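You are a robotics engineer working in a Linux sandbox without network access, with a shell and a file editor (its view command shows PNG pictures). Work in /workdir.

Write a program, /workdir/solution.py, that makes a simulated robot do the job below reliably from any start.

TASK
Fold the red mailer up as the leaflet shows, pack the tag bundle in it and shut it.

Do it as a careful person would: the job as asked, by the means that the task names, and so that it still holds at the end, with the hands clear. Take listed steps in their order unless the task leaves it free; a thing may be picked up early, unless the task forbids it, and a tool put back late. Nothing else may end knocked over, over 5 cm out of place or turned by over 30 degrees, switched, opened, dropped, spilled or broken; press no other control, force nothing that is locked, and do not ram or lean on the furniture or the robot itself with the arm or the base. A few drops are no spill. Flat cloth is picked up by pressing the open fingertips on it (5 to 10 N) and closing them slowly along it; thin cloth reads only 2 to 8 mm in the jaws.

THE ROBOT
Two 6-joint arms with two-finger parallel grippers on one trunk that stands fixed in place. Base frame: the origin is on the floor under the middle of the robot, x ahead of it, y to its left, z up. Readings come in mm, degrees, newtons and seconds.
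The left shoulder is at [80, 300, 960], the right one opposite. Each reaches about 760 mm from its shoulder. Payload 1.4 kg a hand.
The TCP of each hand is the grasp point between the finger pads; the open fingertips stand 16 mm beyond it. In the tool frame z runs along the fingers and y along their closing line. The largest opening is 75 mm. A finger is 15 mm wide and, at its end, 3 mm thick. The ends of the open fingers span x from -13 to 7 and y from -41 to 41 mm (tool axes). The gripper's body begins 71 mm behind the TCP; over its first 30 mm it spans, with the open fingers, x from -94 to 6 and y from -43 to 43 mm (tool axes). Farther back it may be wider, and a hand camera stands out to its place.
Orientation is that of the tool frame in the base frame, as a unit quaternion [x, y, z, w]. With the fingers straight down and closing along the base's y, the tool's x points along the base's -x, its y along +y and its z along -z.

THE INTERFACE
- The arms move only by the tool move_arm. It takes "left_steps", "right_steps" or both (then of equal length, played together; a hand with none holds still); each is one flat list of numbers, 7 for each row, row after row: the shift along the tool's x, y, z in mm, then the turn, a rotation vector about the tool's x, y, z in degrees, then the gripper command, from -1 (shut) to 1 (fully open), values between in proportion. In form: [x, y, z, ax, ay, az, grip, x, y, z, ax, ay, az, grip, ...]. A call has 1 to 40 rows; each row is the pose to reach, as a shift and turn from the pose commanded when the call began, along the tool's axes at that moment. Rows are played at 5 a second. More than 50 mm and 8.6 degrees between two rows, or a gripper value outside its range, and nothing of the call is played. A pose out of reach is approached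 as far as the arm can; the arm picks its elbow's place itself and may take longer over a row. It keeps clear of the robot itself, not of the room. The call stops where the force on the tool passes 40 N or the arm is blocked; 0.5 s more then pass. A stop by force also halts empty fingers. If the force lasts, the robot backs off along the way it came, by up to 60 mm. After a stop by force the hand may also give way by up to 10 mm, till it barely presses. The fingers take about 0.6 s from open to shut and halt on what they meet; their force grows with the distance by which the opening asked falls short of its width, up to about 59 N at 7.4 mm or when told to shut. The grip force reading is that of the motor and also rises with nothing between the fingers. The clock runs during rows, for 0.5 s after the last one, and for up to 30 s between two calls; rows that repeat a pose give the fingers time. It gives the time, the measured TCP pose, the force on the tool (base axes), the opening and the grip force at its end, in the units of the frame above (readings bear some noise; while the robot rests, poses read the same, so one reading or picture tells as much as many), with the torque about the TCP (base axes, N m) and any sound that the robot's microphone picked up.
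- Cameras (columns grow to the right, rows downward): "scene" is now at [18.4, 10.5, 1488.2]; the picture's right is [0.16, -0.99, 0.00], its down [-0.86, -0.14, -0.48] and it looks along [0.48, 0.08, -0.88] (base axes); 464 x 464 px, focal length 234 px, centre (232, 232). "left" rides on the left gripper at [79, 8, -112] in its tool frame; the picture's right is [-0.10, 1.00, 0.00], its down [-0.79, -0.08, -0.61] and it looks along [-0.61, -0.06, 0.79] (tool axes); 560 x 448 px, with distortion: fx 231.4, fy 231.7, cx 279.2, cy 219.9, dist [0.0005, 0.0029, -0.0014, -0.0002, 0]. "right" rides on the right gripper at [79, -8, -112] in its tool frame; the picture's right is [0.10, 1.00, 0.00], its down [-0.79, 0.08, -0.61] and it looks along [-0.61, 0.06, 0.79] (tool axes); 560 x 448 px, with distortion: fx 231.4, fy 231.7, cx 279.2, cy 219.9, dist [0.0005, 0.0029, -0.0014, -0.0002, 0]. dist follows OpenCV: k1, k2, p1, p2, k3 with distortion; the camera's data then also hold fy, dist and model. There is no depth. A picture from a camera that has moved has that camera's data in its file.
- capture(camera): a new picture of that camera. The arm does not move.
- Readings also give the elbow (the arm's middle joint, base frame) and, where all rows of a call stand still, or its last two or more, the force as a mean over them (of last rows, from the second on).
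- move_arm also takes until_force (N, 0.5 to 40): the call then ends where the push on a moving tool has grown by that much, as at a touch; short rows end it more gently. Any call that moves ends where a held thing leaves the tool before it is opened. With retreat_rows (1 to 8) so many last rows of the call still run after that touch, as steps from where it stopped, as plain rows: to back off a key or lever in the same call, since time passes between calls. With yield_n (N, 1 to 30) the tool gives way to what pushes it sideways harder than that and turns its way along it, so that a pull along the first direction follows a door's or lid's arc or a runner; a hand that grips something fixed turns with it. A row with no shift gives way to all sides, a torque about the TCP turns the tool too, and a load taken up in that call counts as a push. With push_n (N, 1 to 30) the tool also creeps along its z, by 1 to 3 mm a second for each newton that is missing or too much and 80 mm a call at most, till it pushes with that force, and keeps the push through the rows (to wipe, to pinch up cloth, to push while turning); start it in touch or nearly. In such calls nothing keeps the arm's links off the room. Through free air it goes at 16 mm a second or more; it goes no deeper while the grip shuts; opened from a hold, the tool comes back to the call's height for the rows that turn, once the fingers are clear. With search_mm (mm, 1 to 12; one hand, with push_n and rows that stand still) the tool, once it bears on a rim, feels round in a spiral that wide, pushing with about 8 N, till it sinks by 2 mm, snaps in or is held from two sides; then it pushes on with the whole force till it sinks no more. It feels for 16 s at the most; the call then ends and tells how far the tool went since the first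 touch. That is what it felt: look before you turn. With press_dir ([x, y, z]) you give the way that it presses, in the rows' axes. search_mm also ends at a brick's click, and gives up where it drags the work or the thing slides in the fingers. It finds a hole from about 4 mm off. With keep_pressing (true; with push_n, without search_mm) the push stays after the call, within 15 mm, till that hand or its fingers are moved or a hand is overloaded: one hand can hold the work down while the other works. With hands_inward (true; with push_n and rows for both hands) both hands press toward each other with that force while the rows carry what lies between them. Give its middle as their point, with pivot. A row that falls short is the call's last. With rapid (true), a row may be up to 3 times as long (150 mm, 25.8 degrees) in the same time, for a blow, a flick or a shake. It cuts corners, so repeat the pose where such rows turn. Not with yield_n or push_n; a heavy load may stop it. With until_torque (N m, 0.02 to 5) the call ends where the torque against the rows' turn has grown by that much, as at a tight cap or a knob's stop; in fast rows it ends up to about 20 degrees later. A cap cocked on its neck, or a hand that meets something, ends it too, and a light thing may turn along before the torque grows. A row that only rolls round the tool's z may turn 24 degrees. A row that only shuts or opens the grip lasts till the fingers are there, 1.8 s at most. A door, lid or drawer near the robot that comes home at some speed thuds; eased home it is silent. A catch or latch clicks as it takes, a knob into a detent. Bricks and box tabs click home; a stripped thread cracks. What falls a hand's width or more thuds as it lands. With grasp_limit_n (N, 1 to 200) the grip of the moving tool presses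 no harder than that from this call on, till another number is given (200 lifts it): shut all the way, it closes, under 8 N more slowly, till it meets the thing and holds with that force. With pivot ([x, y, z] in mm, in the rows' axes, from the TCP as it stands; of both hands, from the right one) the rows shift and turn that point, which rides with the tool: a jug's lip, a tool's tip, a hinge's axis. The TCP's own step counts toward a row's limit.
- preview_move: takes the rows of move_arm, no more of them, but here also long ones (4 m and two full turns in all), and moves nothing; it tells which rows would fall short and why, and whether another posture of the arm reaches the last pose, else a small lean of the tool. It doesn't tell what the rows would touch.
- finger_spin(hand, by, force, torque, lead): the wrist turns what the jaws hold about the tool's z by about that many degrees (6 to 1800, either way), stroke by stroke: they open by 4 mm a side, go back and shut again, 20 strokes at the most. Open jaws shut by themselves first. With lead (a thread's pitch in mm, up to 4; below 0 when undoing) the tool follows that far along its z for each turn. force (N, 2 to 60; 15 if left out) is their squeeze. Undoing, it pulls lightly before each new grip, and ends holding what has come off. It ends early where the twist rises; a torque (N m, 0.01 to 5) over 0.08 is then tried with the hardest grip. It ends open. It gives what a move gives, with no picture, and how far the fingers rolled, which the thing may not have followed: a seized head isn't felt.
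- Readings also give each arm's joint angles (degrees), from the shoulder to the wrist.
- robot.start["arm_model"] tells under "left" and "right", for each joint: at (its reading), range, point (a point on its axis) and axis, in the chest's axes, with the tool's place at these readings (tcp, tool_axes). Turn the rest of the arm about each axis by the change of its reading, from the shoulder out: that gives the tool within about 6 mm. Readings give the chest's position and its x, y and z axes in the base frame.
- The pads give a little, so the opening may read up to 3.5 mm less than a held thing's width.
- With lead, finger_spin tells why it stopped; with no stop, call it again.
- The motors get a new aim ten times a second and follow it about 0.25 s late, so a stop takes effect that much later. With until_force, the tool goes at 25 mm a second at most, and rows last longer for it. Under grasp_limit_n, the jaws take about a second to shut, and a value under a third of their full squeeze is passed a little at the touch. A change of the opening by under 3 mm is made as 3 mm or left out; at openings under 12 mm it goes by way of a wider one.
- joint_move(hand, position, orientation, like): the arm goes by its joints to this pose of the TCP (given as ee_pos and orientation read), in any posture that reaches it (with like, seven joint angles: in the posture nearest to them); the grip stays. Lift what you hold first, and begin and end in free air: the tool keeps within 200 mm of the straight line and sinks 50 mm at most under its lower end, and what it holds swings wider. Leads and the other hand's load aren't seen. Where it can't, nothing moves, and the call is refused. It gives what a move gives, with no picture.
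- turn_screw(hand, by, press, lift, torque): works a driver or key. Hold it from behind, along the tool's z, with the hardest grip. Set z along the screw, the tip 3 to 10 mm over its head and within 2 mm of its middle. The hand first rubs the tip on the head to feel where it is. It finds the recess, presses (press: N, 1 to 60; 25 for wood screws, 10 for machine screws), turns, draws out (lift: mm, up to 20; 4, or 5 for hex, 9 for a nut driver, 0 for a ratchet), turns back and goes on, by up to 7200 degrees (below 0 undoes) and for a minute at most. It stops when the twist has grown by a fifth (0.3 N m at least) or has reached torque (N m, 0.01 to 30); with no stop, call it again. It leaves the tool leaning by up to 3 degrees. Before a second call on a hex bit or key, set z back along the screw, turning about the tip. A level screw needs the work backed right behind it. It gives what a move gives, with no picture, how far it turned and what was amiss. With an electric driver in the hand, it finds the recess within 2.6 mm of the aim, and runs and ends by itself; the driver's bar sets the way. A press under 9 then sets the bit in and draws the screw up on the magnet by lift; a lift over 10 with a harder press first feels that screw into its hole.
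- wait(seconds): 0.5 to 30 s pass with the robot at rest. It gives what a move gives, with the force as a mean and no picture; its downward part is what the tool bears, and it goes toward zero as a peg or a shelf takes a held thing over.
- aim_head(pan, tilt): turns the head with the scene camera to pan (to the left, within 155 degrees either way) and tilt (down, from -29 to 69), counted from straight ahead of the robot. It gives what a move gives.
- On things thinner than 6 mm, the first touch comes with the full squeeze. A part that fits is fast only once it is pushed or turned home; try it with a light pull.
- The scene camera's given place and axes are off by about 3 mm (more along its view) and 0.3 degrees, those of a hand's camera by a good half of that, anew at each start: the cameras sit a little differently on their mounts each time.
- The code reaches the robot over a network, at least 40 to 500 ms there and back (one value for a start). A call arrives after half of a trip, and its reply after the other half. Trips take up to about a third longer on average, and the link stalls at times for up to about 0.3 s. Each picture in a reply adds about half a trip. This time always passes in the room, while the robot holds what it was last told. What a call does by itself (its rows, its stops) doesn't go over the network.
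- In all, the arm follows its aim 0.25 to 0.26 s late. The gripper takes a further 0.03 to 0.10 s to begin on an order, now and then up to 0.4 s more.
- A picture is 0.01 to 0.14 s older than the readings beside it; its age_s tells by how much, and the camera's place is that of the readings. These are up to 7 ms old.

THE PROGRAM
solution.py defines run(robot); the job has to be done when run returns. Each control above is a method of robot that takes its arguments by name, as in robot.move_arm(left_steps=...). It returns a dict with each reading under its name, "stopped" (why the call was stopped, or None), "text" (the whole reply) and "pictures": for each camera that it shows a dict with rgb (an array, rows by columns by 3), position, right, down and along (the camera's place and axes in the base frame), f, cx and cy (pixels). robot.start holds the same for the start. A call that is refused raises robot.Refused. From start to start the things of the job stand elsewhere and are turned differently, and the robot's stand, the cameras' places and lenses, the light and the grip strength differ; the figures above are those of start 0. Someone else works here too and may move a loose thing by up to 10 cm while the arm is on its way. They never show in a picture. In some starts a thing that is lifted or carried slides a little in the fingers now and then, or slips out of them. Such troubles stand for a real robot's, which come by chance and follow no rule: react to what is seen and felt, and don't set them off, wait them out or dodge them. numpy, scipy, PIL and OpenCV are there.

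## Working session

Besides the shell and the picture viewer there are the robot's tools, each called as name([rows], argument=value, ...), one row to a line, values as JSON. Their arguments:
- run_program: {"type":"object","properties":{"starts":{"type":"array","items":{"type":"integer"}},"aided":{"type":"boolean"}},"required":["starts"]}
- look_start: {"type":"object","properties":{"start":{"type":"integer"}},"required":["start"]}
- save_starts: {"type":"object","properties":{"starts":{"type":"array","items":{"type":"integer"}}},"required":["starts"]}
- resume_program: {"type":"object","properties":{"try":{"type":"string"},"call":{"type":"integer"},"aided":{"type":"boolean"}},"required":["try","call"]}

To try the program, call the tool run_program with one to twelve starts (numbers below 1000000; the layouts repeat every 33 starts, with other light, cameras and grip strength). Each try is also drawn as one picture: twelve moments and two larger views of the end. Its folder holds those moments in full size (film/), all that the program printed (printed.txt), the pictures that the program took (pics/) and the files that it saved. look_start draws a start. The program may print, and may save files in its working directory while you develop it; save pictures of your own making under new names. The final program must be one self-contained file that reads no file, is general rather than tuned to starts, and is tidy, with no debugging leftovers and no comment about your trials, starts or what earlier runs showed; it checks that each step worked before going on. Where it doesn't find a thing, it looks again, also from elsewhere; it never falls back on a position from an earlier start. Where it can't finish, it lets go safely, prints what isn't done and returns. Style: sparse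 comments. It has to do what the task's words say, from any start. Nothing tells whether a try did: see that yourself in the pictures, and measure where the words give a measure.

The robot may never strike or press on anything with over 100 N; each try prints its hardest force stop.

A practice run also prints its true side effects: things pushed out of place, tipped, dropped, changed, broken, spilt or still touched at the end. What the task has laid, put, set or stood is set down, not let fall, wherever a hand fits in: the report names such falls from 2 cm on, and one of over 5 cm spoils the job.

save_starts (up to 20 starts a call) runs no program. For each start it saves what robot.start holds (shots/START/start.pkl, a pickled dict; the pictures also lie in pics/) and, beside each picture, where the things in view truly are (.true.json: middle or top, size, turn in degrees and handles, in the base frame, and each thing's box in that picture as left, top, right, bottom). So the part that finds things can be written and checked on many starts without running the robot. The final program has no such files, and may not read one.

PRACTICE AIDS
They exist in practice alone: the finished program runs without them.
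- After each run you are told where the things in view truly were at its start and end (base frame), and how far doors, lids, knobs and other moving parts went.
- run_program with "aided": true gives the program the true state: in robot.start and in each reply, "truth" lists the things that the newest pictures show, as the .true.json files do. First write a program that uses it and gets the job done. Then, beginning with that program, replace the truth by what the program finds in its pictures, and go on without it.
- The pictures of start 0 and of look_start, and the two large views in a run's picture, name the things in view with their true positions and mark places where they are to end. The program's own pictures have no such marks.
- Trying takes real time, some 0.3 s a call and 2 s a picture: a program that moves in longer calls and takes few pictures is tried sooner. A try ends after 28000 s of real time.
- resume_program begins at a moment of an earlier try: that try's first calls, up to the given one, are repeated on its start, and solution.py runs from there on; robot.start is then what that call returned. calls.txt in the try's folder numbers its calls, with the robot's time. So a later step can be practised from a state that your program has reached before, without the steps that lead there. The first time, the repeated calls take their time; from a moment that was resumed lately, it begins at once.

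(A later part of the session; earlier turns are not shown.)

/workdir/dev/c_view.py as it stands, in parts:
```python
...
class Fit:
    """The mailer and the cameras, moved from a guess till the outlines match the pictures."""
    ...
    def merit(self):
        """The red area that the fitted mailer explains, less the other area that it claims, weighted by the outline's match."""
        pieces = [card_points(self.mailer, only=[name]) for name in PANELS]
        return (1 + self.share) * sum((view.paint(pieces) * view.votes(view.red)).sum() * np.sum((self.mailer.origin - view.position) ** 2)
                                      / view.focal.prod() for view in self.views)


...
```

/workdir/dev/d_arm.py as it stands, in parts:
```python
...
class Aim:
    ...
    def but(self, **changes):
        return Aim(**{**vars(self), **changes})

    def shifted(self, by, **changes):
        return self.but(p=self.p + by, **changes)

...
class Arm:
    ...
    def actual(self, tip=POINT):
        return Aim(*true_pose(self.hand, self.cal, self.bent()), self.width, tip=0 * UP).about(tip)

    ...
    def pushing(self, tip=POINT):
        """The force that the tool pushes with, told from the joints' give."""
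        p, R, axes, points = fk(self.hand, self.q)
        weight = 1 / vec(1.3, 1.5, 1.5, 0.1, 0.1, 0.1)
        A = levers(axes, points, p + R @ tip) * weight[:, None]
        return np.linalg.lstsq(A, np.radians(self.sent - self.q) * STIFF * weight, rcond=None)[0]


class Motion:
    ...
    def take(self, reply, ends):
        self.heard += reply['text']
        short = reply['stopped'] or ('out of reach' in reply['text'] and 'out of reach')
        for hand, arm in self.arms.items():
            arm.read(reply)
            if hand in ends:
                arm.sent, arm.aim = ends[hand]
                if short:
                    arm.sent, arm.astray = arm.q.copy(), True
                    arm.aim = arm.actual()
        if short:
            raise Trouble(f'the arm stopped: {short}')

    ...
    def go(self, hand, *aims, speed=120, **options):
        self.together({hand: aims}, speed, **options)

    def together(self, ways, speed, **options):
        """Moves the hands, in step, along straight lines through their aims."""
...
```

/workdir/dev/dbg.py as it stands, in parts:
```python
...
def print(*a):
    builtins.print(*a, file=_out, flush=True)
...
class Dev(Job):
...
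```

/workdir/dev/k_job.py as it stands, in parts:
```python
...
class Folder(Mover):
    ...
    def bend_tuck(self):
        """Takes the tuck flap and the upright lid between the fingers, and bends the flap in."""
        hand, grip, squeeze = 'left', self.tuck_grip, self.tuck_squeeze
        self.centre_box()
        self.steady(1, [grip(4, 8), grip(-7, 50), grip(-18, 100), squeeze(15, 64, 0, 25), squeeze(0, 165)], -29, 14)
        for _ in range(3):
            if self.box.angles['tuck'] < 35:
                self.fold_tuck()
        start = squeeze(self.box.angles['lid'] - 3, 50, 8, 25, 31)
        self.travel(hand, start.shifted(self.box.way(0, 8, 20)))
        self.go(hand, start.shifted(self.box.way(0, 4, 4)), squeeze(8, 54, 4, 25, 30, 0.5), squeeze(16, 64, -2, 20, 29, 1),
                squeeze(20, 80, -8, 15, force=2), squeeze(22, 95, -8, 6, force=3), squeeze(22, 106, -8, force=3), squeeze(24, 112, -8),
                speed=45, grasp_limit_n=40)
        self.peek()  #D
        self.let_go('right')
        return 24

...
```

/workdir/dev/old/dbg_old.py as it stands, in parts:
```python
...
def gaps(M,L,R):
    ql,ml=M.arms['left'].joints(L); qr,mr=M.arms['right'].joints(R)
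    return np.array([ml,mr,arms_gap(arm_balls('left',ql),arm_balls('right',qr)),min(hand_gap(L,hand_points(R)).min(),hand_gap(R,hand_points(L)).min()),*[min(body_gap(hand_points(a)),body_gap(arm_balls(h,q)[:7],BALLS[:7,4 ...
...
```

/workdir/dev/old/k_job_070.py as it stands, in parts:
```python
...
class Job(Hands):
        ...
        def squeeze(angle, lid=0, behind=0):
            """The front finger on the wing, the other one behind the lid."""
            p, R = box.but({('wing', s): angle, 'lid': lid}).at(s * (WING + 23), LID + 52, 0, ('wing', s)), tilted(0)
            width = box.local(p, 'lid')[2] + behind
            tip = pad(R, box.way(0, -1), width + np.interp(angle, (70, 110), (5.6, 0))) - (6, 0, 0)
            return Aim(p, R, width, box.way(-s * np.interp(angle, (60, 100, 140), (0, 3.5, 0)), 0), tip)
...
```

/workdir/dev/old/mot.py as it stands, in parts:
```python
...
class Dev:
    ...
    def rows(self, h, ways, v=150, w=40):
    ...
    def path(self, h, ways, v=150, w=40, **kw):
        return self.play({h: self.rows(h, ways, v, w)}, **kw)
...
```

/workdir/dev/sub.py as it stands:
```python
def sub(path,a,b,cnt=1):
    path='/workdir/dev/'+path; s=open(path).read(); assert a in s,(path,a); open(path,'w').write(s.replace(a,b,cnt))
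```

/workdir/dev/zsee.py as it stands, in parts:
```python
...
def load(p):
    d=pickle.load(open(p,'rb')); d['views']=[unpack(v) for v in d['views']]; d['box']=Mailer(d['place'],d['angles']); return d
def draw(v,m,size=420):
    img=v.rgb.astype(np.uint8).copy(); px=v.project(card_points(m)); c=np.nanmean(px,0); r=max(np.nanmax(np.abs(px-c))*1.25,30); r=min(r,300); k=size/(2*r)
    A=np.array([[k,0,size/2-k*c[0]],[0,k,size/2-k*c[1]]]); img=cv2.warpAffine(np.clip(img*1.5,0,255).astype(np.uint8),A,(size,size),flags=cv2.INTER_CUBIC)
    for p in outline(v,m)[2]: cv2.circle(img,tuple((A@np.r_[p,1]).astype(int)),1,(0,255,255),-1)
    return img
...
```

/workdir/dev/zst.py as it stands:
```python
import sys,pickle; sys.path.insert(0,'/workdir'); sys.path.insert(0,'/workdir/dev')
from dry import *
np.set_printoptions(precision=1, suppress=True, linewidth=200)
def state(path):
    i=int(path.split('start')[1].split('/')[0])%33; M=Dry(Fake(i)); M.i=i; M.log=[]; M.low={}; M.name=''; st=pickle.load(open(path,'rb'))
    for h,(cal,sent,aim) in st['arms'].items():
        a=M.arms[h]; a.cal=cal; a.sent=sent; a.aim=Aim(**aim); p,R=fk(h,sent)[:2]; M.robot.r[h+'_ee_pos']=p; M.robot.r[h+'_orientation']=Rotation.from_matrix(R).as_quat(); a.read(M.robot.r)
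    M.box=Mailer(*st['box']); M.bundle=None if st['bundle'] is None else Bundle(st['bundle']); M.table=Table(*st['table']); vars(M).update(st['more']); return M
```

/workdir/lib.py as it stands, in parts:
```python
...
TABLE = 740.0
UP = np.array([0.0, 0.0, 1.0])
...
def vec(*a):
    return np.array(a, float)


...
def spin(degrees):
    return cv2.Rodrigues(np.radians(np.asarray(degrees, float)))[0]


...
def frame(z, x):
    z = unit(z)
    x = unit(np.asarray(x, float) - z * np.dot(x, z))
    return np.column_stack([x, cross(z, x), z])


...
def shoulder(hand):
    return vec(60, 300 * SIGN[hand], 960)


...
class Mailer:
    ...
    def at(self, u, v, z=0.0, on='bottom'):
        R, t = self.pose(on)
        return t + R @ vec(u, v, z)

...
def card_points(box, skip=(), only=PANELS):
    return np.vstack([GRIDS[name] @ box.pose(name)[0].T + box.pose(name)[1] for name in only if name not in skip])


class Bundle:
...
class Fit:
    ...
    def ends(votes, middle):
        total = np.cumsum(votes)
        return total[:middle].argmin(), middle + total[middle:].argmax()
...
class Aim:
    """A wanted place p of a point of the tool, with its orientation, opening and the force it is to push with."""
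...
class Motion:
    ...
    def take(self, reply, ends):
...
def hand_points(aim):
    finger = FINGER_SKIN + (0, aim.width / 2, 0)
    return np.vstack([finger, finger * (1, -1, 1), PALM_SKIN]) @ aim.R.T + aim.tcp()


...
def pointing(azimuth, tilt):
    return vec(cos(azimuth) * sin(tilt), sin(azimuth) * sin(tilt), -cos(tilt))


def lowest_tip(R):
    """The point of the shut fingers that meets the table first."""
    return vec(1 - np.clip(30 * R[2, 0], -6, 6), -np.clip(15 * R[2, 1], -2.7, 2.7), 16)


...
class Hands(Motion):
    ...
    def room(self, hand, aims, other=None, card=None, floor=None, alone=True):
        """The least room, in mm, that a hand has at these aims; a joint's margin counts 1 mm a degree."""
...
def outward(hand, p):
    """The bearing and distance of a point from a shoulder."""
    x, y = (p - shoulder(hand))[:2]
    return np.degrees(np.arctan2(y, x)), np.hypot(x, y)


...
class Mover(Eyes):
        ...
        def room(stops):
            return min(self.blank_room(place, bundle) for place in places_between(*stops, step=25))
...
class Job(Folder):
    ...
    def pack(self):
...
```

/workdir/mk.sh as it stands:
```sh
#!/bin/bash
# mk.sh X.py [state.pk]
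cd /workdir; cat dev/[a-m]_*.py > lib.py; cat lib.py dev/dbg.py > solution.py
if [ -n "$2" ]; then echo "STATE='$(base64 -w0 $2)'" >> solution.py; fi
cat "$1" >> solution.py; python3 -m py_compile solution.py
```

View /workdir/v/a.png

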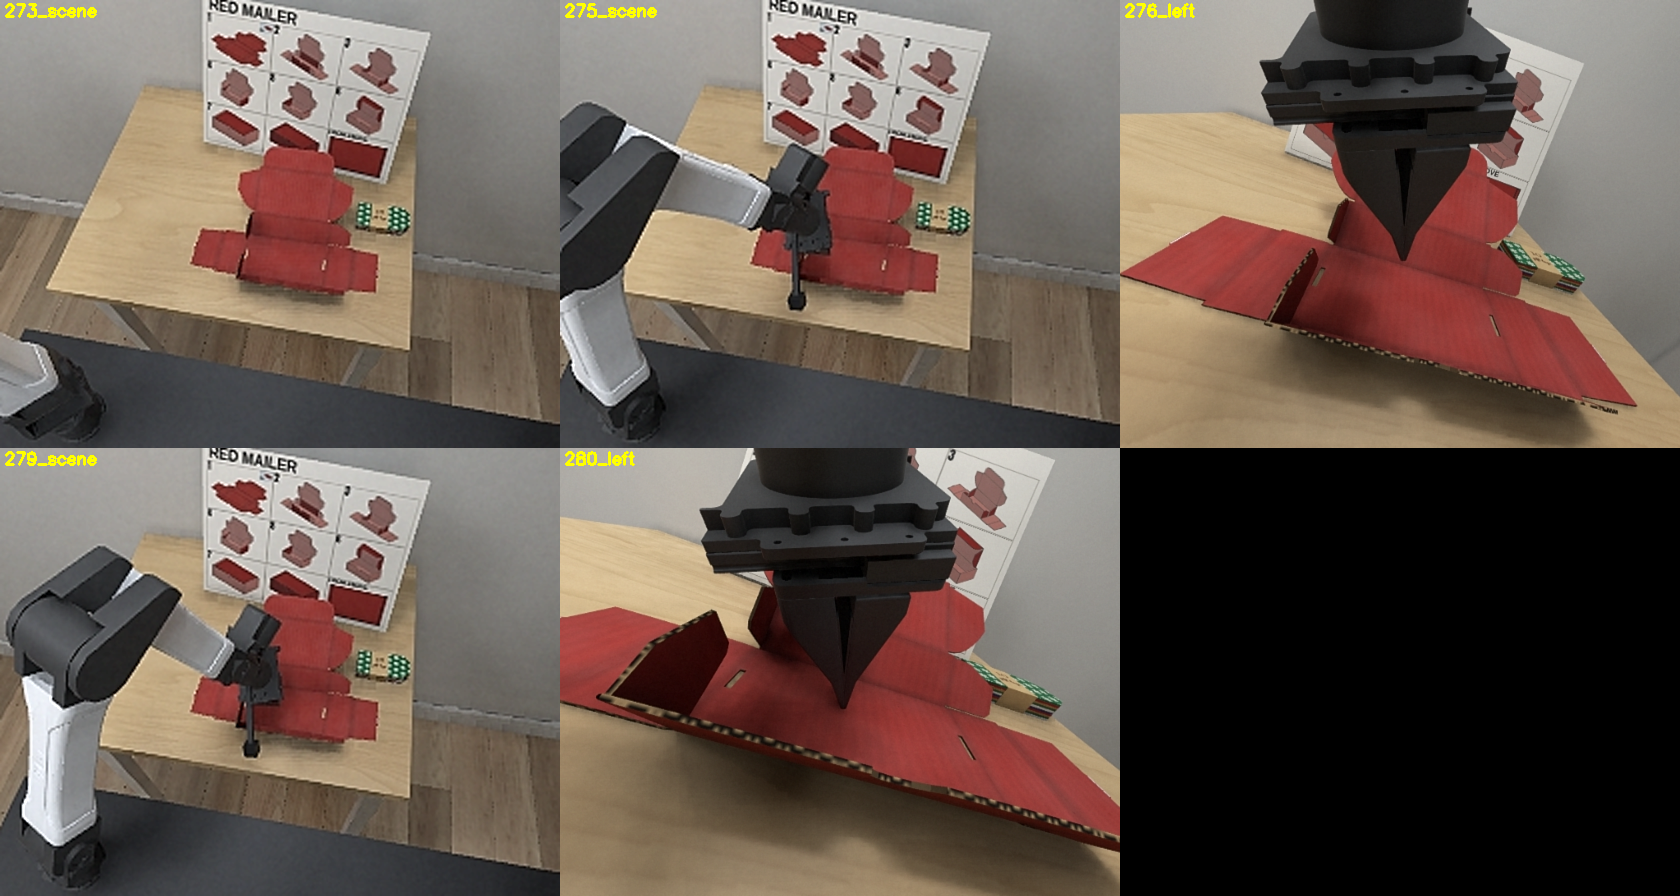

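```bash
cd /workdir && cat dev/zsee.py; sed -n 1,175p dev/c_view.py; python3 dev/zsee.py runs/100_start29/see300.pk
```

```text
import sys,pickle; sys.path.insert(0,'/workdir')
from lib import *
np.set_printoptions(precision=1,suppress=True,linewidth=200)
def short(n): return n if isinstance(n,str) else 'LR'[n[1]>0]+''.join(w[0] for w in n[0].split())
def unpack(d):
    v=View(dict(rgb=cv2.imdecode(d['jpg'],1),right=d['axes'][:,0],down=d['axes'][:,1],along=d['axes'][:,2],position=d['position'],f=d['focal'][0],fy=d['focal'][1],cx=d['centre'][0],cy=d['centre'][1],dist=d['dist']))
    v.hidden=np.unpackbits(d['hidden'])[:v.red.size].reshape(v.red.shape); v.camera=d['camera']; return v
def load(p):
    d=pickle.load(open(p,'rb')); d['views']=[unpack(v) for v in d['views']]; d['box']=Mailer(d['place'],d['angles']); return d
def draw(v,m,size=420):
    img=v.rgb.astype(np.uint8).copy(); px=v.project(card_points(m)); c=np.nanmean(px,0); r=max(np.nanmax(np.abs(px-c))*1.25,30); r=min(r,300); k=size/(2*r)
    A=np.array([[k,0,size/2-k*c[0]],[0,k,size/2-k*c[1]]]); img=cv2.warpAffine(np.clip(img*1.5,0,255).astype(np.uint8),A,(size,size),flags=cv2.INTER_CUBIC)
    for p in outline(v,m)[2]: cv2.circle(img,tuple((A@np.r_[p,1]).astype(int)),1,(0,255,255),-1)
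    return img
if __name__=='__main__':
    d=load(sys.argv[1]); ims=[]
    for g in d['guesses'] or [{}]:
        f=Fit(d['views'],d['box'].but(g),d['doubt']); print({short(k):a for k,a in g.items()},f.mailer.place,f'{f.share:.2f}/{f.matched} cover {f.merit():.3f}',' '.join(f'{short(k)}={f.mailer.angles[k]:.0f}' for k in CREASES if k in d['loose']))
        ims.append(np.vstack([draw(v,f.mailer,320) for v in f.views]))
    print(d['true'],{short(k):a for k,a in d['seen'].items() if k in d['loose']})
    cv2.imwrite('v/a.png',np.hstack(ims)[...,::-1])


# ---------------------------------------------------------------- pictures

class View:
    """A picture with the place of its camera."""

    def __init__(self, picture):
        self.rgb = picture['rgb'].astype(np.float32)
        u, _, vt = np.linalg.svd(np.column_stack([picture[k] for k in ('right', 'down', 'along')]))
        self.position, self.axes = np.array(picture['position'], float), u @ vt
        self.focal = vec(picture['f'], picture.get('fy', picture['f']))
        self.centre = vec(picture['cx'], picture['cy'])
        self.dist = picture.get('dist', np.zeros(5))
        self.smooth = cv2.GaussianBlur(self.rgb, (0, 0), 0.5)
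        self.red = reddish(self.smooth)
        self.hidden = np.zeros(self.red.shape, np.uint8)
        self.doubt = 1.0, 0.15  # of its place, in mm and degrees

    def nudged(self, by):
        view = copy.copy(self)
        view.position, view.axes = self.position + by[:3], spin(by[3:6]) @ self.axes
        return view

    def project(self, points):
        c = (points - self.position) @ self.axes
        z = np.where(c[..., 2] > 15, c[..., 2], np.nan)
        x, y = c[..., 0] / z, c[..., 1] / z
        k1, k2, p1, p2, k3 = self.dist
        r2 = np.minimum(x * x + y * y, 4)
        k = 1 + r2 * (k1 + r2 * (k2 + r2 * k3))
        xy = np.stack([x * k + 2 * p1 * x * y + p2 * (r2 + 2 * x * x), y * k + p1 * (r2 + 2 * y * y) + 2 * p2 * x * y], -1)
        return xy * self.focal + self.centre

    def shows(self, px, margin=4):
        h, w = self.red.shape
        px = np.nan_to_num(px)
        inside = (px[..., 0] > margin) & (px[..., 0] < w - margin) & (px[..., 1] > margin) & (px[..., 1] < h - margin)
        return inside & (self.hidden[px[..., 1].clip(0, h - 1).astype(int), px[..., 0].clip(0, w - 1).astype(int)] == 0)

    def paint(self, pieces):
        """The pixels that convex pieces cover, each given by points."""
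        mask = np.zeros(self.red.shape, np.uint8)
        for px in map(self.project, pieces):
            px = px[np.isfinite(px[:, 0])]
            if len(px) > 2:
                cv2.fillConvexPoly(mask, cv2.convexHull(np.round(px * 8).astype(np.int32)), 1, shift=3)
        return mask

    def from_above(self, image, xs, ys, z=TABLE):
        """An image laid out on a level plane: rows along x, columns along y."""
        x, y = np.meshgrid(xs, ys, indexing='ij')
        px = np.nan_to_num(self.project(np.stack([x, y, np.full(x.shape, z)], -1)), nan=-9).astype(np.float32)
        return cv2.remap(image.astype(np.float32), px[..., 0], px[..., 1], cv2.INTER_LINEAR)

    def votes(self, mask):
        return (2.0 * mask - 1) * (self.hidden == 0)


def reddish(rgb):
    return (rgb[..., 0] > 1.8 * rgb[..., 1] + 4) & (rgb[..., 2] > 0.6 * rgb[..., 1] - 6)


def flat_labels():
    """Which panel each spot of the flat blank belongs to, four spots a millimetre."""
    labels = np.full((1920, 1920), 255, np.uint8)
    for k, outline in enumerate(OUTLINES.values()):
        cv2.fillPoly(labels, [np.round((outline[:, 1::-1] + 240) * 4).astype(np.int32)], k)
    return labels


def edge_points(step=3.5):
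    """Points along each panel's outline: panel, point, outward normal."""
    rows = []
    for k, outline in enumerate(OUTLINES.values()):
        for a, b in zip(outline, np.roll(outline, -1, axis=0)):
            count = int(np.linalg.norm(b - a) / step)
            rows += [[k, *a + (b - a) * (i + 0.5) / count, *unit(cross(b - a, UP))] for i in range(count)]
    rows = np.array([row for row in rows if abs(row[1]) < END - 1 or abs(row[2]) > 12])
    return rows[:, 0].astype(int), rows[:, 1:4], rows[:, 4:]


def carries(crease, name):
    return name is not None and (name == crease or carries(crease, PANELS[name][0]))


LABELS = flat_labels()
EDGE_PANEL, EDGE_POINT, EDGE_NORMAL = edge_points()
CARRIES = np.array([[carries(crease, name) for crease in CREASES] for name in PANELS])


def covered(mailer, eye, points):
    """Whether the rays from an eye through the points meet card."""
    met = np.zeros(len(points), bool)
    for k, name in enumerate(PANELS):
        start = mailer.local(eye, name)
        ray = mailer.local(points, name) - start
        far = (CARD / 2 - start[2]) / np.where(ray[:, 2] == 0, 1e-9, ray[:, 2])
        spot = np.round((start[:2] + far[:, None] * ray[:, :2] + 240) * 4).clip(0, 1919).astype(int)
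        met |= (far > 0) & (LABELS[spot[:, 0], spot[:, 1]] == k)
    return met


def outline(view, mailer):
    """The mailer's outline as a camera would see it: panels, points, pixels and outward directions in the picture."""
    R, t = (np.array(x)[EDGE_PANEL] for x in zip(*map(mailer.pose, PANELS)))
    P, N, Z = np.einsum('nij,nj->ni', R, EDGE_POINT) + t, np.einsum('nij,nj->ni', R, EDGE_NORMAL), R[:, :, 2]
    along, ray = np.cross(Z, N), P - view.position
    out = np.cross(along, ray)
    out *= (np.sign((out * N).sum(1)) / np.linalg.norm(out, axis=1))[:, None]
    pixel = np.linalg.norm(ray, axis=1, keepdims=True) / view.focal[0]
    free = ~covered(mailer, view.position, P + 0.6 * out) & ~covered(mailer, view.position, P + 3 * pixel * out)
    P = P + out * CARD / 2 * np.abs((Z * out).sum(1, keepdims=True))
    px = view.project(P)
    n = (view.project(P + along) - px)[:, ::-1] * (1, -1)
    n *= (np.sign((n * (view.project(P + out) - px)).sum(1)) / np.linalg.norm(n, axis=1))[:, None]
    ok = free & np.isfinite(n[:, 0]) & view.shows(px - 3 * n) & view.shows(px + 3 * n)
    return EDGE_PANEL[ok], P[ok], px[ok], n[ok]


def edge_offsets(view, px, n, reach):
    """How far out from each pixel the nearest border of the red lies; NaN where there is none."""
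    line = (px[:, None] + np.arange(-reach - 4, reach + 4.1, 0.5)[:, None] * n[:, None]).astype(np.float32)
    rgb = cv2.remap(view.smooth, line[..., 0], line[..., 1], cv2.INTER_LINEAR)
    red, green = reddish(rgb), rgb[..., 1]
    step = green[:, 4:] - green[:, :-4]
    a, b, c = step[:, 5:-7], step[:, 6:-6], step[:, 7:-5]
    found = (b >= a) & (b > c) & (b > 9) & (red[:, :-16] | red[:, 4:-12]) & ~red[:, 16:] & view.shows(line[:, 12:-4])
    found &= b > 0.6 * maximum_filter1d(step, 13, axis=1)[:, 6:-6]
    offsets = np.arange(-reach, reach + 0.1, 0.5) + 0.25 * (a - c) / np.minimum(a - 2 * b + c, -1e-3)
    offsets = np.where(found, offsets, np.nan)
    return offsets[np.arange(len(px)), np.nan_to_num(np.abs(offsets), nan=999).argmin(1)]


def slopes(view, mailer, panel, P, n):
    """How outline pixels move with the mailer's place and creases, and with the camera's place and the red's spread."""
    g = np.column_stack([((view.project(P + 0.1 * e) - view.project(P)) * n).sum(1) * 10 for e in np.eye(3)])

    def turning(axis, at):
        return np.radians((g * np.cross(axis, P - at)).sum(1))
    creases = [turning(mailer.way(*axis, 0, parent), mailer.at(*at, CARD / 2, parent)) for parent, at, axis, _ in map(PANELS.get, CREASES)]
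    return (np.column_stack([g[:, :2], turning(UP, mailer.origin), np.array(creases).T * CARRIES[panel]]),
            np.column_stack([-g, *[-turning(e, view.position) for e in np.eye(3)], np.ones(len(P))]))


class Fit:
    """The mailer and the cameras, moved from a guess till the outlines match the pictures."""

    def __init__(self, views, guess, doubt, reaches=(24, 24, 16, 16, 10, 6, 4, 3, 2)):
        size = len(doubt)
        prior = np.diag(1 / np.concatenate([doubt] + [[*np.repeat(view.doubt, 3), 0.3] for view in views]) ** 2)
        x, self.guess, self.mailer, self.views = np.zeros(len(prior)), guess, guess, list(views)
        for reach in reaches:
            H, pull, misses = prior.copy(), -prior @ x, []
            for k, view in enumerate(self.views):
                panel, P, px, n = outline(view, self.mailer)
                if len(P) < 3:
                    continue
                span = max(min(reach, int(reach * 1.6 * view.focal[0] / np.linalg.norm(P.mean(0) - view.position))), 2)
                miss = edge_offsets(view, px, n, span) - x[size + 7 * k + 6]
                ok = np.isfinite(miss)
                J = np.zeros((ok.sum(), len(x)))
                J[:, :size], J[:, size + 7 * k:size + 7 * k + 7] = slopes(view, self.mailer, panel[ok], P[ok], n[ok])
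                scale = max(span / 4, 0.6)
                weight = 1 / (scale ** 2 + miss[ok] ** 2)
                H += J.T * weight @ J
                pull += J.T * weight @ miss[ok]
                misses += list(miss)
            x += np.linalg.solve(H, pull)
            self.mailer = Mailer(guess.place + x[:3], {name: guess.angles[name] + d for name, d in zip(CREASES, x[3:size])})
            self.views = [view.nudged(x[size + 7 * k:]) for k, view in enumerate(views)]
        self.spread = np.linalg.inv(H)
        self.matched = int((np.abs(misses) < 1.2).sum())
        self.share = self.matched / max(len(misses), 1)

{} [413.3  71.7 -89.9] 0.77/395 cover 188008.959 front=56 back=48 lid=-13 Lfe=93 Lbe=89 Ro=-0 Rt=-3 Ri=6 Rfe=96 Rbe=90
[409.9  73.8 -89.7] {'Lbe': 89.0, 'Lfe': 92.9, 'back': 48.5, 'lid': -15.4, 'front': 56.3, 'Rbe': 90.6, 'Rfe': 94.5, 'Ro': 0.0}
```

```bash
cd /workdir && sed -n 175,262p dev/c_view.py; cat > /tmp/t.py <<'EOF'
import sys; sys.path.insert(0,'/workdir/dev')
from zsee import *
d=load('runs/100_start29/see300.pk')
for reaches in ((24,24,16,16,10,6,4,3,2),(24,24,16,16,10,10,6,6,4,4,3,3,2,2),(10,6,6,4,4,3,2),(6,4,4,3,3,2)):
    f=Fit(d['views'],d['box'],d['doubt'],reaches); print(reaches,f.mailer.place-d['true'],round(f.share,2),f.matched,f.merit())
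f=Fit(d['views'],d['box'],d['doubt'])
g=Fit(d['views'],d['box'],d['doubt'],(6,4,4,3,3,2))
cv2.imwrite('v/a.png',np.vstack([np.hstack([draw(v,x.mailer,480) for v in x.views]) for x in (f,g)])[...,::-1])
EOF
python3 /tmp/t.py
```

```text
    def merit(self):
        """The red area that the fitted mailer explains, less the other area that it claims, weighted by the outline's match."""
        pieces = [card_points(self.mailer, only=[name]) for name in PANELS]
        return (1 + self.share) * sum((view.paint(pieces) * view.votes(view.red)).sum() * np.sum((self.mailer.origin - view.position) ** 2)
                                      / view.focal.prod() for view in self.views)


def doubts(place=(8, 8, 5), loose=()):
    return np.r_[place, [15 if name in loose else 2 if loose else 0.1 for name in CREASES]]


def best_match(image, stamp, turns):
    """Row, column and turn at which a stamp covers most of an image's votes, with that sum."""
    best = -np.inf, None
    for turn in turns:
        score = cv2.filter2D(image, -1, stamp(turn), borderType=cv2.BORDER_CONSTANT)
        best = max(best, (score.max(), (*np.unravel_index(score.argmax(), score.shape), turn)), key=lambda x: x[0])
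    return best


def stamp_of(pieces, step, radius, rim=0):
    size = int(radius / step)
    stamp = np.zeros((2 * size + 1, 2 * size + 1), np.uint8)
    for piece in pieces:
        cv2.fillConvexPoly(stamp, cv2.convexHull(np.round((piece[:, 1::-1] / step + size) * 8).astype(np.int32)), 1, shift=3)
    around = cv2.dilate(stamp, np.ones((3, 3), np.uint8), iterations=int(rim / step)) - stamp
    return stamp.astype(np.float32) - around


def search_mailer(view, mailer, step=4):
    """The place anywhere on the table that suits a mailer, folded as this one, best."""
    xs, ys = np.arange(0, 1000, step), np.arange(-550, 750, step)

    def stamp(turn):
        turned = Mailer((*mailer.place[:2], turn), mailer.angles)
        rays = [turned.corners(name) - view.position for name in PANELS]
        return stamp_of([view.position + ray * (TABLE - view.position[2]) / ray[:, 2:] - turned.origin for ray in rays], step, 300)
    i, j, turn = best_match(view.from_above(view.votes(view.red), xs, ys), stamp, range(-180, 180, 5))[1]
    return Mailer((xs[i], ys[j], turn), mailer.angles)


GREEN_PATCHES = [np.array([(a, b, 0) for a, b in corners], float) for corners in (
    ((8, -27), (39, -27), (52, -14), (52, 14), (39, 27), (8, 27)), ((-52, -27), (-27, -27), (-27, 27), (-52, 27)))]


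def search_bundle(view, near=None, least=0.5):
    """The bundle by the two green patches on its top, anywhere or near a place; None if it doesn't show."""
    r, g, b = np.moveaxis(view.smooth, -1, 0)
    green = np.clip((g / (r + 2) - 0.94) * 6, 0, 1) * np.clip((g / (b + 2) - 1.03) * 10, 0, 1) * (view.hidden == 0)
    xs, ys = np.arange(150, 1000, 3), np.arange(-550, 650, 3)
    if near is not None:
        xs, ys = near[0] + np.arange(-190, 190, 3), near[1] + np.arange(-190, 190, 3)
    turns = range(-180, 180, 6)
    for step in (3, 1):
        top = view.from_above(green, xs, ys, TABLE + Bundle.SIZE[2])
        size = 2 * int(7 / step) + 1
        top = cv2.morphologyEx(top, cv2.MORPH_CLOSE, cv2.getStructuringElement(cv2.MORPH_ELLIPSE, (size, size)))
        score, (i, j, turn) = best_match(top, lambda t: stamp_of([p @ spin([0, 0, t]).T for p in GREEN_PATCHES], step, 72, 9), turns)
        place = xs[i], ys[j], turn
        xs, ys = place[0] + np.arange(-90, 90), place[1] + np.arange(-90, 90)
        turns = [turn + flip + d for flip in (0, 180) for d in np.arange(-9, 10, 1.5)]
    return Bundle(place, score / 3600) if score > 3600 * least else None


def search_table(view, on):
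    """The table's edges and the front right corner of the leaflet; on is a spot on the table."""
    xs, ys = np.arange(120, 1000, 2), np.arange(-600, 900, 2)
    r, g, b, red, hidden = (view.from_above(x, xs, ys) for x in (*np.moveaxis(view.smooth, -1, 0), view.red, view.hidden))
    known = cv2.erode(((red + hidden < 0.1) & (r > 0)).astype(np.uint8), np.ones((5, 5), np.uint8)) > 0
    light, tint = np.log(r + g + 10), (r - b) / (r + 5)
    near = np.outer(np.abs(xs - on[0] - 50) < 110, np.abs(ys - on[1]) < 220) & known
    light, tint = light - np.median(light[near]), tint - np.median(tint[near])
    wood = np.clip(1.5 - np.abs(light) / 0.16 - np.abs(tint) / 0.08, -1, 1) * known

    def ends(votes, middle):
        total = np.cumsum(votes)
        return total[:middle].argmin(), middle + total[middle:].argmax()
    right, left = ends(wood[np.abs(xs - on[0] - 40) < 80].sum(0), np.searchsorted(ys, on[1]))
    front = ends(wood[:, right:left].sum(1), np.searchsorted(xs, on[0]))[0]
    steps = (np.clip(np.roll(light, -2, 0) - np.roll(light, 2, 0), -0.3, 0.3) * known)[:, right:left].sum(1)
    front += steps[max(front - 6, 0):front + 7].argmax() - min(front, 6)
    pale = ((tint < -0.15) & (light > -0.45) & known).astype(np.uint8)
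    pale[:front + 125] = pale[front + 265:] = pale[:, :right + 8] = pale[:, left - 8:] = 0
    count, labels, stats, _ = cv2.connectedComponentsWithStats(cv2.dilate(pale, np.ones((5, 5), np.uint8)))
    i, j = np.nonzero(pale * np.isin(labels, 1 + np.flatnonzero(stats[1:, cv2.CC_STAT_AREA] > 1200)))
    leaflet = vec(xs[i.min()], ys[j.min()]) if len(i) else vec(xs[front] + 360, ys[right])
    return Table(xs[front], ys[right], ys[left], leaflet)
(24, 24, 16, 16, 10, 6, 4, 3, 2) [ 3.4 -2.1 -0.3] 0.77 395 188008.95897636627
(24, 24, 16, 16, 10, 10, 6, 6, 4, 4, 3, 3, 2, 2) [ 3.3 -1.9 -0.3] 0.77 397 188117.38486639335
(10, 6, 6, 4, 4, 3, 2) [ 3.3 -1.9 -0.3] 0.77 397 187946.08113076186
(6, 4, 4, 3, 3, 2) [ 3.3 -2.  -0.3] 0.75 386 186057.46472793852
```

View /workdir/v/a.png

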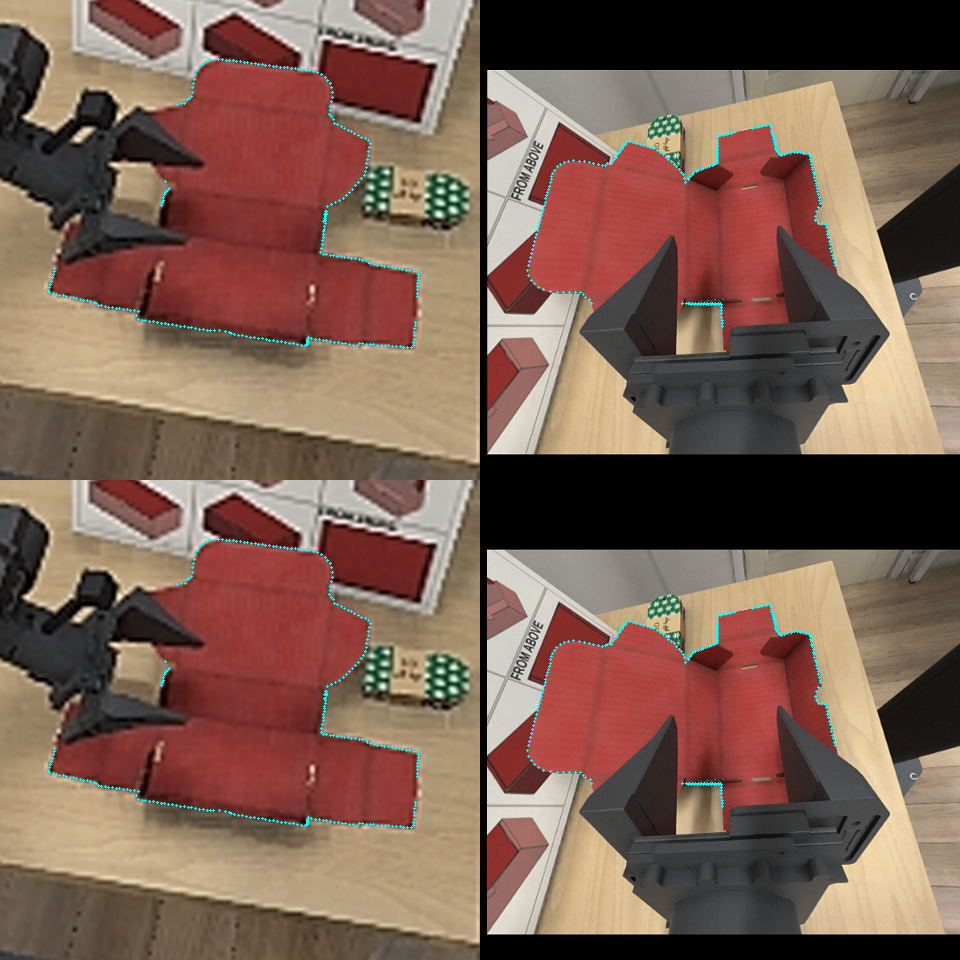

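```bash
cd /workdir && python3 - <<'EOF'
import sys; sys.path.insert(0,'dev')
from sub import sub
sub('d_arm.py','''                arm.sent, arm.aim = ends[hand]
                if short:
                    arm.sent, arm.astray = arm.q.copy(), True
                    arm.aim = arm.actual()
''','''                arm.sent, arm.aim = ends[hand]
            if short:
                arm.sent, arm.astray = arm.q.copy(), True
                arm.aim = arm.actual()
''')
sub('k_job.py','squeeze(0, 165)], -29, 14)','squeeze(0, 165)], -31, 12)')
EOF
cat > dev/x3.py <<'EOF'
USE_TRUTH=False; ONCE=True; PEEK=True
def drag(self, rows, force, speed=80):
    S=self.robot
    def pk():
        S.capture(camera='right'); a=self.arms['right'].actual(self.arms['right'].aim.tip); print(S.n,a.p,a.p-self.arms['right'].aim.p,self.arms['right'].pushing(a.tip),S.bundle and (S.bundle['centre'],S.bundle['yaw']),hand_points(a)[:,2].min(),a.R[:,2],a.R[:,0])
    self.together({h: [r[0].shifted(UP * 3), r[0].but(push=-UP * 4), r[0].but(push=-UP * force)] for h, r in rows.items()}, 50); pk()
    aims=rows['right']
    ways = np.gradient([a.p for a in aims], axis=0)
    ways /= np.linalg.norm(ways, axis=1, keepdims=True) + 0.5
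    drawn = [a.but(push=force * (0.55 * way - UP)) for a, way in zip(aims, ways)]
    for i in range(0,min(len(drawn),8),2):
        self.go('right',*drawn[i:i+2],speed=80); pk()
    raise RuntimeError('stop')
Dev.drag=drag
def main(M,S): M.pack()
EOF
./mk.sh dev/x3.py runs/100_start23/state7.pk
```

```text
(no output)
```

resume_program(try="100_start23", call=345, aided=true)

```text
start 23: the program ran to its end; ended at 614 s after 13 calls; force stops 0; side effects: none; picture: runs/104_start23/film.png
truly, at the start (base frame, mm): red mailer middle [500.0, 230.0, 741.0], turned -139.0 degrees; tag bundle middle [678.0, -84.0, 751.0], turned 133.0 degrees; red mailer inside top [502.0, 227.0, 742.0], turned -139.0 degrees; red mailer right front ear middle [381.0, 217.0, 741.0], turned to -0.0 degrees (shut 90.0, open 0.0); red mailer right wall top middle [401.0, 144.0, 741.0], turned to -0.0 degrees (shut 90.0, open 0.0); red mailer right inner wall middle [382.0, 128.0, 741.0], turned to -0.0 degrees (shut 90.0, open 0.0); red mailer right outer wall middle [421.0, 161.0, 741.0], turned to -0.0 degrees (shut 90.0, open 0.0); red mailer front wall middle [454.0, 282.0, 741.0], turned to 0.0 degrees (shut 90.0, open 0.0); red mailer right back ear middle [470.0, 114.0, 741.0], turned to 0.0 degrees (shut 90.0, open 0.0); red mailer back wall middle [545.0, 177.0, 741.0], turned to -0.0 degrees (shut 90.0, open 0.0); red mailer left outer wall middle [579.0, 298.0, 741.0], turned to -0.0 degrees (shut 90.0, open 0.0); red mailer right lid wing middle [523.0, 66.0, 741.0], turned to 0.0 degrees (shut 90.0, open 0.0); red mailer left wall top middle [598.0, 315.0, 741.0], turned to -0.0 degrees (shut 90.0, open 0.0); red mailer lid middle [590.0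, 125.0, 741.0], turned to -0.0 degrees (shut 90.0, open 0.0); red mailer left back ear middle [618.0, 243.0, 741.0], turned to 0.0 degrees (shut 90.0, open 0.0); red mailer left inner wall middle [617.0, 331.0, 741.0], turned to 0.0 degrees (shut 90.0, open 0.0)
truly, at the end (base frame, mm): red mailer middle [425.0, 82.0, 741.0], turned -90.0 degrees; tag bundle middle [678.0, -84.0, 751.0], turned 133.0 degrees; red mailer inside top [429.0, 82.0, 742.0], turned -90.0 degrees; red mailer right lid wing middle [486.0, -7.0, 832.0], turned to -0.8 degrees (shut 90.0, open 0.0); red mailer right back ear middle [452.0, 4.0, 763.0], turned to 89.4 degrees (shut 90.0, open 0.0); red mailer right outer wall middle [425.0, 1.0, 765.0], turned to 89.4 degrees (shut 90.0, open 0.0); red mailer right inner wall middle [425.0, 6.0, 765.0], turned to 86.6 degrees (shut 90.0, open 0.0); red mailer right wall top middle [425.0, 4.0, 788.0], turned to 92.5 degrees (shut 90.0, open 0.0); red mailer right front ear middle [398.0, 4.0, 763.0], turned to 89.4 degrees (shut 90.0, open 0.0); red mailer back wall middle [472.0, 82.0, 765.0], turned to 89.2 degrees (shut 90.0, open 0.0); red mailer lid middle [486.0, 82.0, 831.0], turned to -17.5 degrees (shut 90.0, open 0.0); red mailer tuck flap middle [506.0, 82.0, 893.0], turned to 1.1 degrees (shut 90.0, open 0.0); red mailer front wall middle [379.0, 82.0, 764.0], turned to 89.3 degrees (shut 90.0, open 0.0); red mailer left back ear middle [452.0, 161.0, 763.0], turned to 89.4 degrees (shut 90.0, open 0.0); red mailer left inner wall middle [425.0, 158.0, 766.0], turned to 93.0 degrees (shut 90.0, open 0.0); red mailer left lid wing middle [486.0, 172.0, 832.0], turned to 0.2 degrees (shut 90.0, open 0.0)
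truly, parts that move: red mailer right front ear turns from 90 (shut) to 0 (open) degrees: -0 at the start, -1 to 91.6 on the way, 89.4 at the end; red mailer right wall top turns from 90 (shut) to 0 (open) degrees: -0 at the start, -0 to 100.4 on the way, 92.5 at the end; red mailer right inner wall turns from 90 (shut) to 0 (open) degrees: -0 at the start, -0 to 111.8 on the way, 86.6 at the end; red mailer right outer wall turns from 90 (shut) to 0 (open) degrees: -0 at the start, -2.7 to 90.6 on the way, 89.4 at the end; red mailer front wall turns from 90 (shut) to 0 (open) degrees: 0 at the start, 0 to 90 on the way, 89.3 at the end; red mailer right back ear turns from 90 (shut) to 0 (open) degrees: 0 at the start, -2.7 to 90.2 on the way, 89.4 at the end; red mailer back wall turns from 90 (shut) to 0 (open) degrees: -0 at the start, -0 to 139.4 on the way, 89.2 at the end; red mailer left outer wall turns from 90 (shut) to 0 (open) degrees: -0 at the start, -0.1 to 90.5 on the way, 89.4 at the end
```

```bash
cd /workdir && ./o | cut -c1-220; d=$(ls -td runs/* | head -1); python3 sheet.py $(basename $d) $(ls $d/pics | grep right.png | sed 's/.png//' | tail -6 | tr '\n' ' ') -c 3 -s 0.8
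```

```text
runs/104_start23
   346 bundle [676. -88. 135.] 0.79 [-3.  -1.7  2. ] ([678.0, -84.0, 751.0], 0)
   348 bundle [676.  -89.  133.5] 0.77 [-3.  -2.7  0.5] ([678.0, -84.0, 751.0], 0)
350 [658.3 -67.8 764.3] [-0.   2.5  2.3] [ 0.7  0.7 -8.1] ([678.0, -84.0, 751.0], 133.0) 764.243743167293 [ 0.7  0.3 -0.6] [-0.7  0.5 -0.6]
352 [646.6 -65.7 765.7] [-0.2  4.8  3.7] [-4.4 -1.4 -9. ] ([678.0, -84.0, 751.0], 133.0) 765.6732714298383 [ 0.7  0.3 -0.6] [-0.7  0.5 -0.5]
354 [601.9 -73.8 742.2] [-21.6  -2.9 -19.8] [-2.6 -1.7 -0.2] ([678.0, -84.0, 751.0], 133.0) 742.1299611853975 [ 0.6  0.3 -0.8] [-0.8  0.4 -0.4]
356 [578.8 -77.5 741.6] [-21.6  -6.3 -20.4] [-3.4 -2.3  2.1] ([678.0, -84.0, 751.0], 133.0) 741.6093331702226 [ 0.5  0.2 -0.8] [-0.8  0.4 -0.4]
358 [552.4 -79.  741.5] [-24.8  -7.4 -20.5] [-2.9 -1.2  2.1] ([678.0, -84.0, 751.0], 133.0) 741.474404061238 [ 0.5  0.2 -0.8] [-0.8  0.4 -0.4]

== end call 358 t=614 cpu=1
```

View /workdir/v/a.png

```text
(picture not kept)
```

```bash
cd /workdir
cd dev; python3 - <<'EOF'
from zst import *
for f in ('100_start23/state7.pk','100_start23/state1.pk'):
  M=state('/workdir/runs/'+f); hand='right'; bundle=M.bundle
  goal=M.box.at(172,-15) if '7' in f[-5:] else vec(560,-110,TABLE)
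  along = np.clip((shoulder(hand) - bundle.origin) @ bundle.R[:, 0] / 10, -25, 25) * bundle.R[:, 0]
  start, end = (p + along + UP * Bundle.SIZE[2] for p in (bundle.origin, goal))
  print(start,end,outward(hand,start))
  def fingertip(p, roll, azimuth,more):
    out, far = outward(hand, p)
    tilt = np.clip((max(far, outward(hand, start)[1] - 60) - 430) / 4+more, 20, 64)
    R = frame(pointing(out + azimuth, tilt), -pointing(out + azimuth, 90)) @ spin([0, 0, roll])
    return Aim(p, R, tip=lowest_tip(R))
  path = np.linspace(start, end, int(np.linalg.norm(end - start) / 12) + 2)
  for az in (0,20):
    for roll in (0,15,45,-45,90):
      for more in (0,-8):
        r=M.room(hand,[fingertip(p,roll,az,more) for p in path][::3],card=card_points(M.box)); print(az,roll,more,round(r),M.gaps.round())
EOF
cd ..; for s in 19 21 30; do grep -h " bundle" runs/100_start$s/out.txt | cut -c1-100 | head -8; echo; done
```

```text
[658.3 -68.4 762. ] [392.6 -73.5 762. ] (np.float64(21.16039044499302), np.float64(641.5276504140717))
0 0 0 5 [ 29. 508. 467. 443.  99. 150.  18.   5.  79.]
0 0 -8 5 [ 15. 500. 460. 445. 108. 179.  39.   5.  77.]
0 15 0 13 [ 30. 514. 491. 428.  92. 153.  17.  13.  79.]
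0 15 -8 10 [ 15. 507. 476. 430. 101. 182.  38.  10.  77.]
0 45 0 12 [ 33. 529. 379. 396.  91. 150.  30.  12.  78.]
0 45 -8 6 [ 19. 522. 375. 398. 101. 180.  49.   6.  77.]
0 -45 0 -14 [ 33. 483. 213. 391. 135. 129.  30. -14.  81.]
0 -45 -8 -7 [ 19. 477. 212. 394. 156. 157.  49.  -7.  80.]
0 90 0 -6 [ 29. 525. 425. 383. 107. 125.  38.  -6.  80.]
0 90 -8 -4 [ 29. 516. 425. 385. 122. 155.  50.  -4.  79.]
20 0 0 11 [ 24. 520. 389. 447. 132. 164.  18.  11.  79.]
20 0 -8 0 [ 10. 508. 388. 443. 139. 188.  39.  -0.  78.]
20 15 0 17 [ 22. 525. 494. 460. 117. 169.  17.  18.  79.]
20 15 -8 8 [  8. 514. 492. 458. 125. 194.  38.  15.  78.]
20 45 0 20 [ 20. 540. 527. 438. 105. 175.  30.  26.  76.]
20 45 -8 7 [  7. 529. 498. 436. 114. 200.  49.  20.  75.]
20 -45 0 -5 [ 35. 509. 242. 400. 149. 136.  30.  -5.  80.]
20 -45 -8 -11 [ 22. 496. 230. 398. 160. 160.  49. -11.  80.]
20 90 0 14 [ 25. 553. 382. 410. 107. 158.  38.  14.  79.]
20 90 -8 12 [ 15. 540. 379. 407. 119. 183.  50.  12.  78.]
[658.3 -68.4 762. ] [543.3 -91.4 762. ] (np.float64(21.16039044499302), np.float64(641.5276504140717))
0 0 0 18 [ 29. 536. 505. 528. 228. 223.  18.  81.  79.]
0 0 -8 14 [ 14. 536. 503. 531. 238. 234.  39.  84.  77.]
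0 15 0 17 [ 30. 543. 495. 505. 225. 224.  17.  74.  79.]
0 15 -8 15 [ 15. 544. 481. 510. 235. 236.  38.  78.  77.]
0 45 0 30 [ 33. 558. 384. 479. 226. 224.  30.  56.  78.]
0 45 -8 19 [ 19. 558. 391. 484. 237. 236.  49.  63.  77.]
0 -45 0 30 [ 33. 516. 244. 491. 267. 211.  30.  77.  81.]
0 -45 -8 19 [ 19. 515. 250. 496. 279. 223.  49.  82.  80.]
0 90 0 29 [ 29. 568. 504. 471. 252. 212.  38.  57.  80.]
0 90 -8 29 [ 29. 566. 504. 476. 268. 226.  50.  66.  79.]
20 0 0 18 [ 24. 552. 543. 553. 254. 231.  18.  98.  79.]
20 0 -8 10 [ 10. 547. 532. 552. 262. 239.  39.  98.  78.]
20 15 0 17 [ 22. 558. 597. 555. 242. 233.  17.  86.  79.]
20 15 -8 8 [  8. 555. 581. 555. 251. 241.  38.  90.  78.]
20 45 0 20 [ 20. 576. 531. 520. 237. 234.  30.  76.  76.]
20 45 -8 7 [  7. 572. 501. 520. 247. 243.  49.  83.  75.]
20 -45 0 30 [ 35. 534. 243. 498. 280. 220.  30.  85.  80.]
20 -45 -8 22 [ 22. 528. 233. 497. 297. 229.  49.  84.  80.]
20 90 0 25 [ 25. 591. 492. 501. 244. 226.  38.  77.  79.]
20 90 -8 15 [ 15. 586. 492. 500. 257. 236.  50.  83.  78.]
   3 bundle [715.  -7. 156.] 0.71 [-1.5  1.4  1.1] ([717.0, -10.0, 751.0], 0)
   20 bundle [712. -12. 156.] 0.71 [-3.7 -0.5  1.3] ([717.0, -10.0, 751.0], 0)
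   22 bundle [708.  -11.  154.5] 0.8 [-7.7  0.5 -0.2] ([717.0, -10.0, 751.0], 0)
   28 bundle [582.  -71.  160.5] 0.73 [-3.7 -0.5  0.8] ([587.0, -69.0, 751.0], 0)
   99 bundle [582.  -70.  160.5] 0.73 [-3.4 -0.7  0.7] ([587.0, -69.0, 751.0], 0)
== 7 packing the tag bundle call 287 t=517 cpu=20
   288 bundle [582.  -70.  160.5] 0.73 [-3.4 -0.7  0.7] ([587.0, -69.0, 751.0], 0)
   290 bundle [583.  -73.  157.5] 0.82 [-2.4 -3.7 -2.3] ([587.0, -69.0, 751.0], 0)

   3 bundle [602.  -97.  -55.5] 0.8 [-2.7  1.1  0.5] ([604.0, -105.0, 751.0], 0)
   20 bundle [ 601.  -100.   -55.5] 0.8 [-1.   0.7  0.3] ([604.0, -105.0, 751.0], 0)
   102 bundle [ 601.  -101.   -55.5] 0.8 [-0.8  0.6  0.2] ([604.0, -105.0, 751.0], 0)
== 7 packing the tag bundle call 321 t=603 cpu=21
   322 bundle [ 601.  -101.   -55.5] 0.8 [-0.8  0.6  0.2] ([604.0, -105.0, 751.0], 0)
   324 bundle [ 601.  -102.   -55.5] 0.9 [-0.8 -0.4  0.2] ([604.0, -105.0, 751.0], 0)
   329 bundle [410. -89. -45.] 0.83 [ 0.2 -0.4 -0.3] ([412.0, -92.0, 751.0], 0)
   331 bundle [412. -90. -45.] 0.91 [ 2.2 -1.4 -0.3] ([412.0, -92.0, 751.0], 0)

   3 bundle [567. -92.  93.] 0.79 [-1.9  0.4 -0.2] ([572.0, -93.0, 751.0], 0)
   20 bundle [565. -94.  93.] 0.79 [-3.5  1.   0.3] ([572.0, -93.0, 751.0], 0)
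   22 bundle [511.  -96.   97.5] 0.8 [ 2.5  0.  -0.2] ([512.0, -94.0, 751.0], 0)
   24 bundle [ 499. -112.  279.] 0.82 [   1.5  -16.  -179.7] ([501.0, -94.0, 751.0], 0)
   26 bundle [ 501. -113.  279.] 0.83 [   3.5  -17.  -179.7] ([501.0, -94.0, 751.0], 0)
   35 bundle [ 632.  -140.    55.5] 0.78 [-3.5  1.  -0.2] ([639.0, -139.0, 751.0], 0)
   106 bundle [ 632.  -141.    55.5] 0.78 [-2.6  1.8 -0.4] ([639.0, -139.0, 751.0], 0)
== 7 packing the tag bundle call 294 t=520 cpu=21
```

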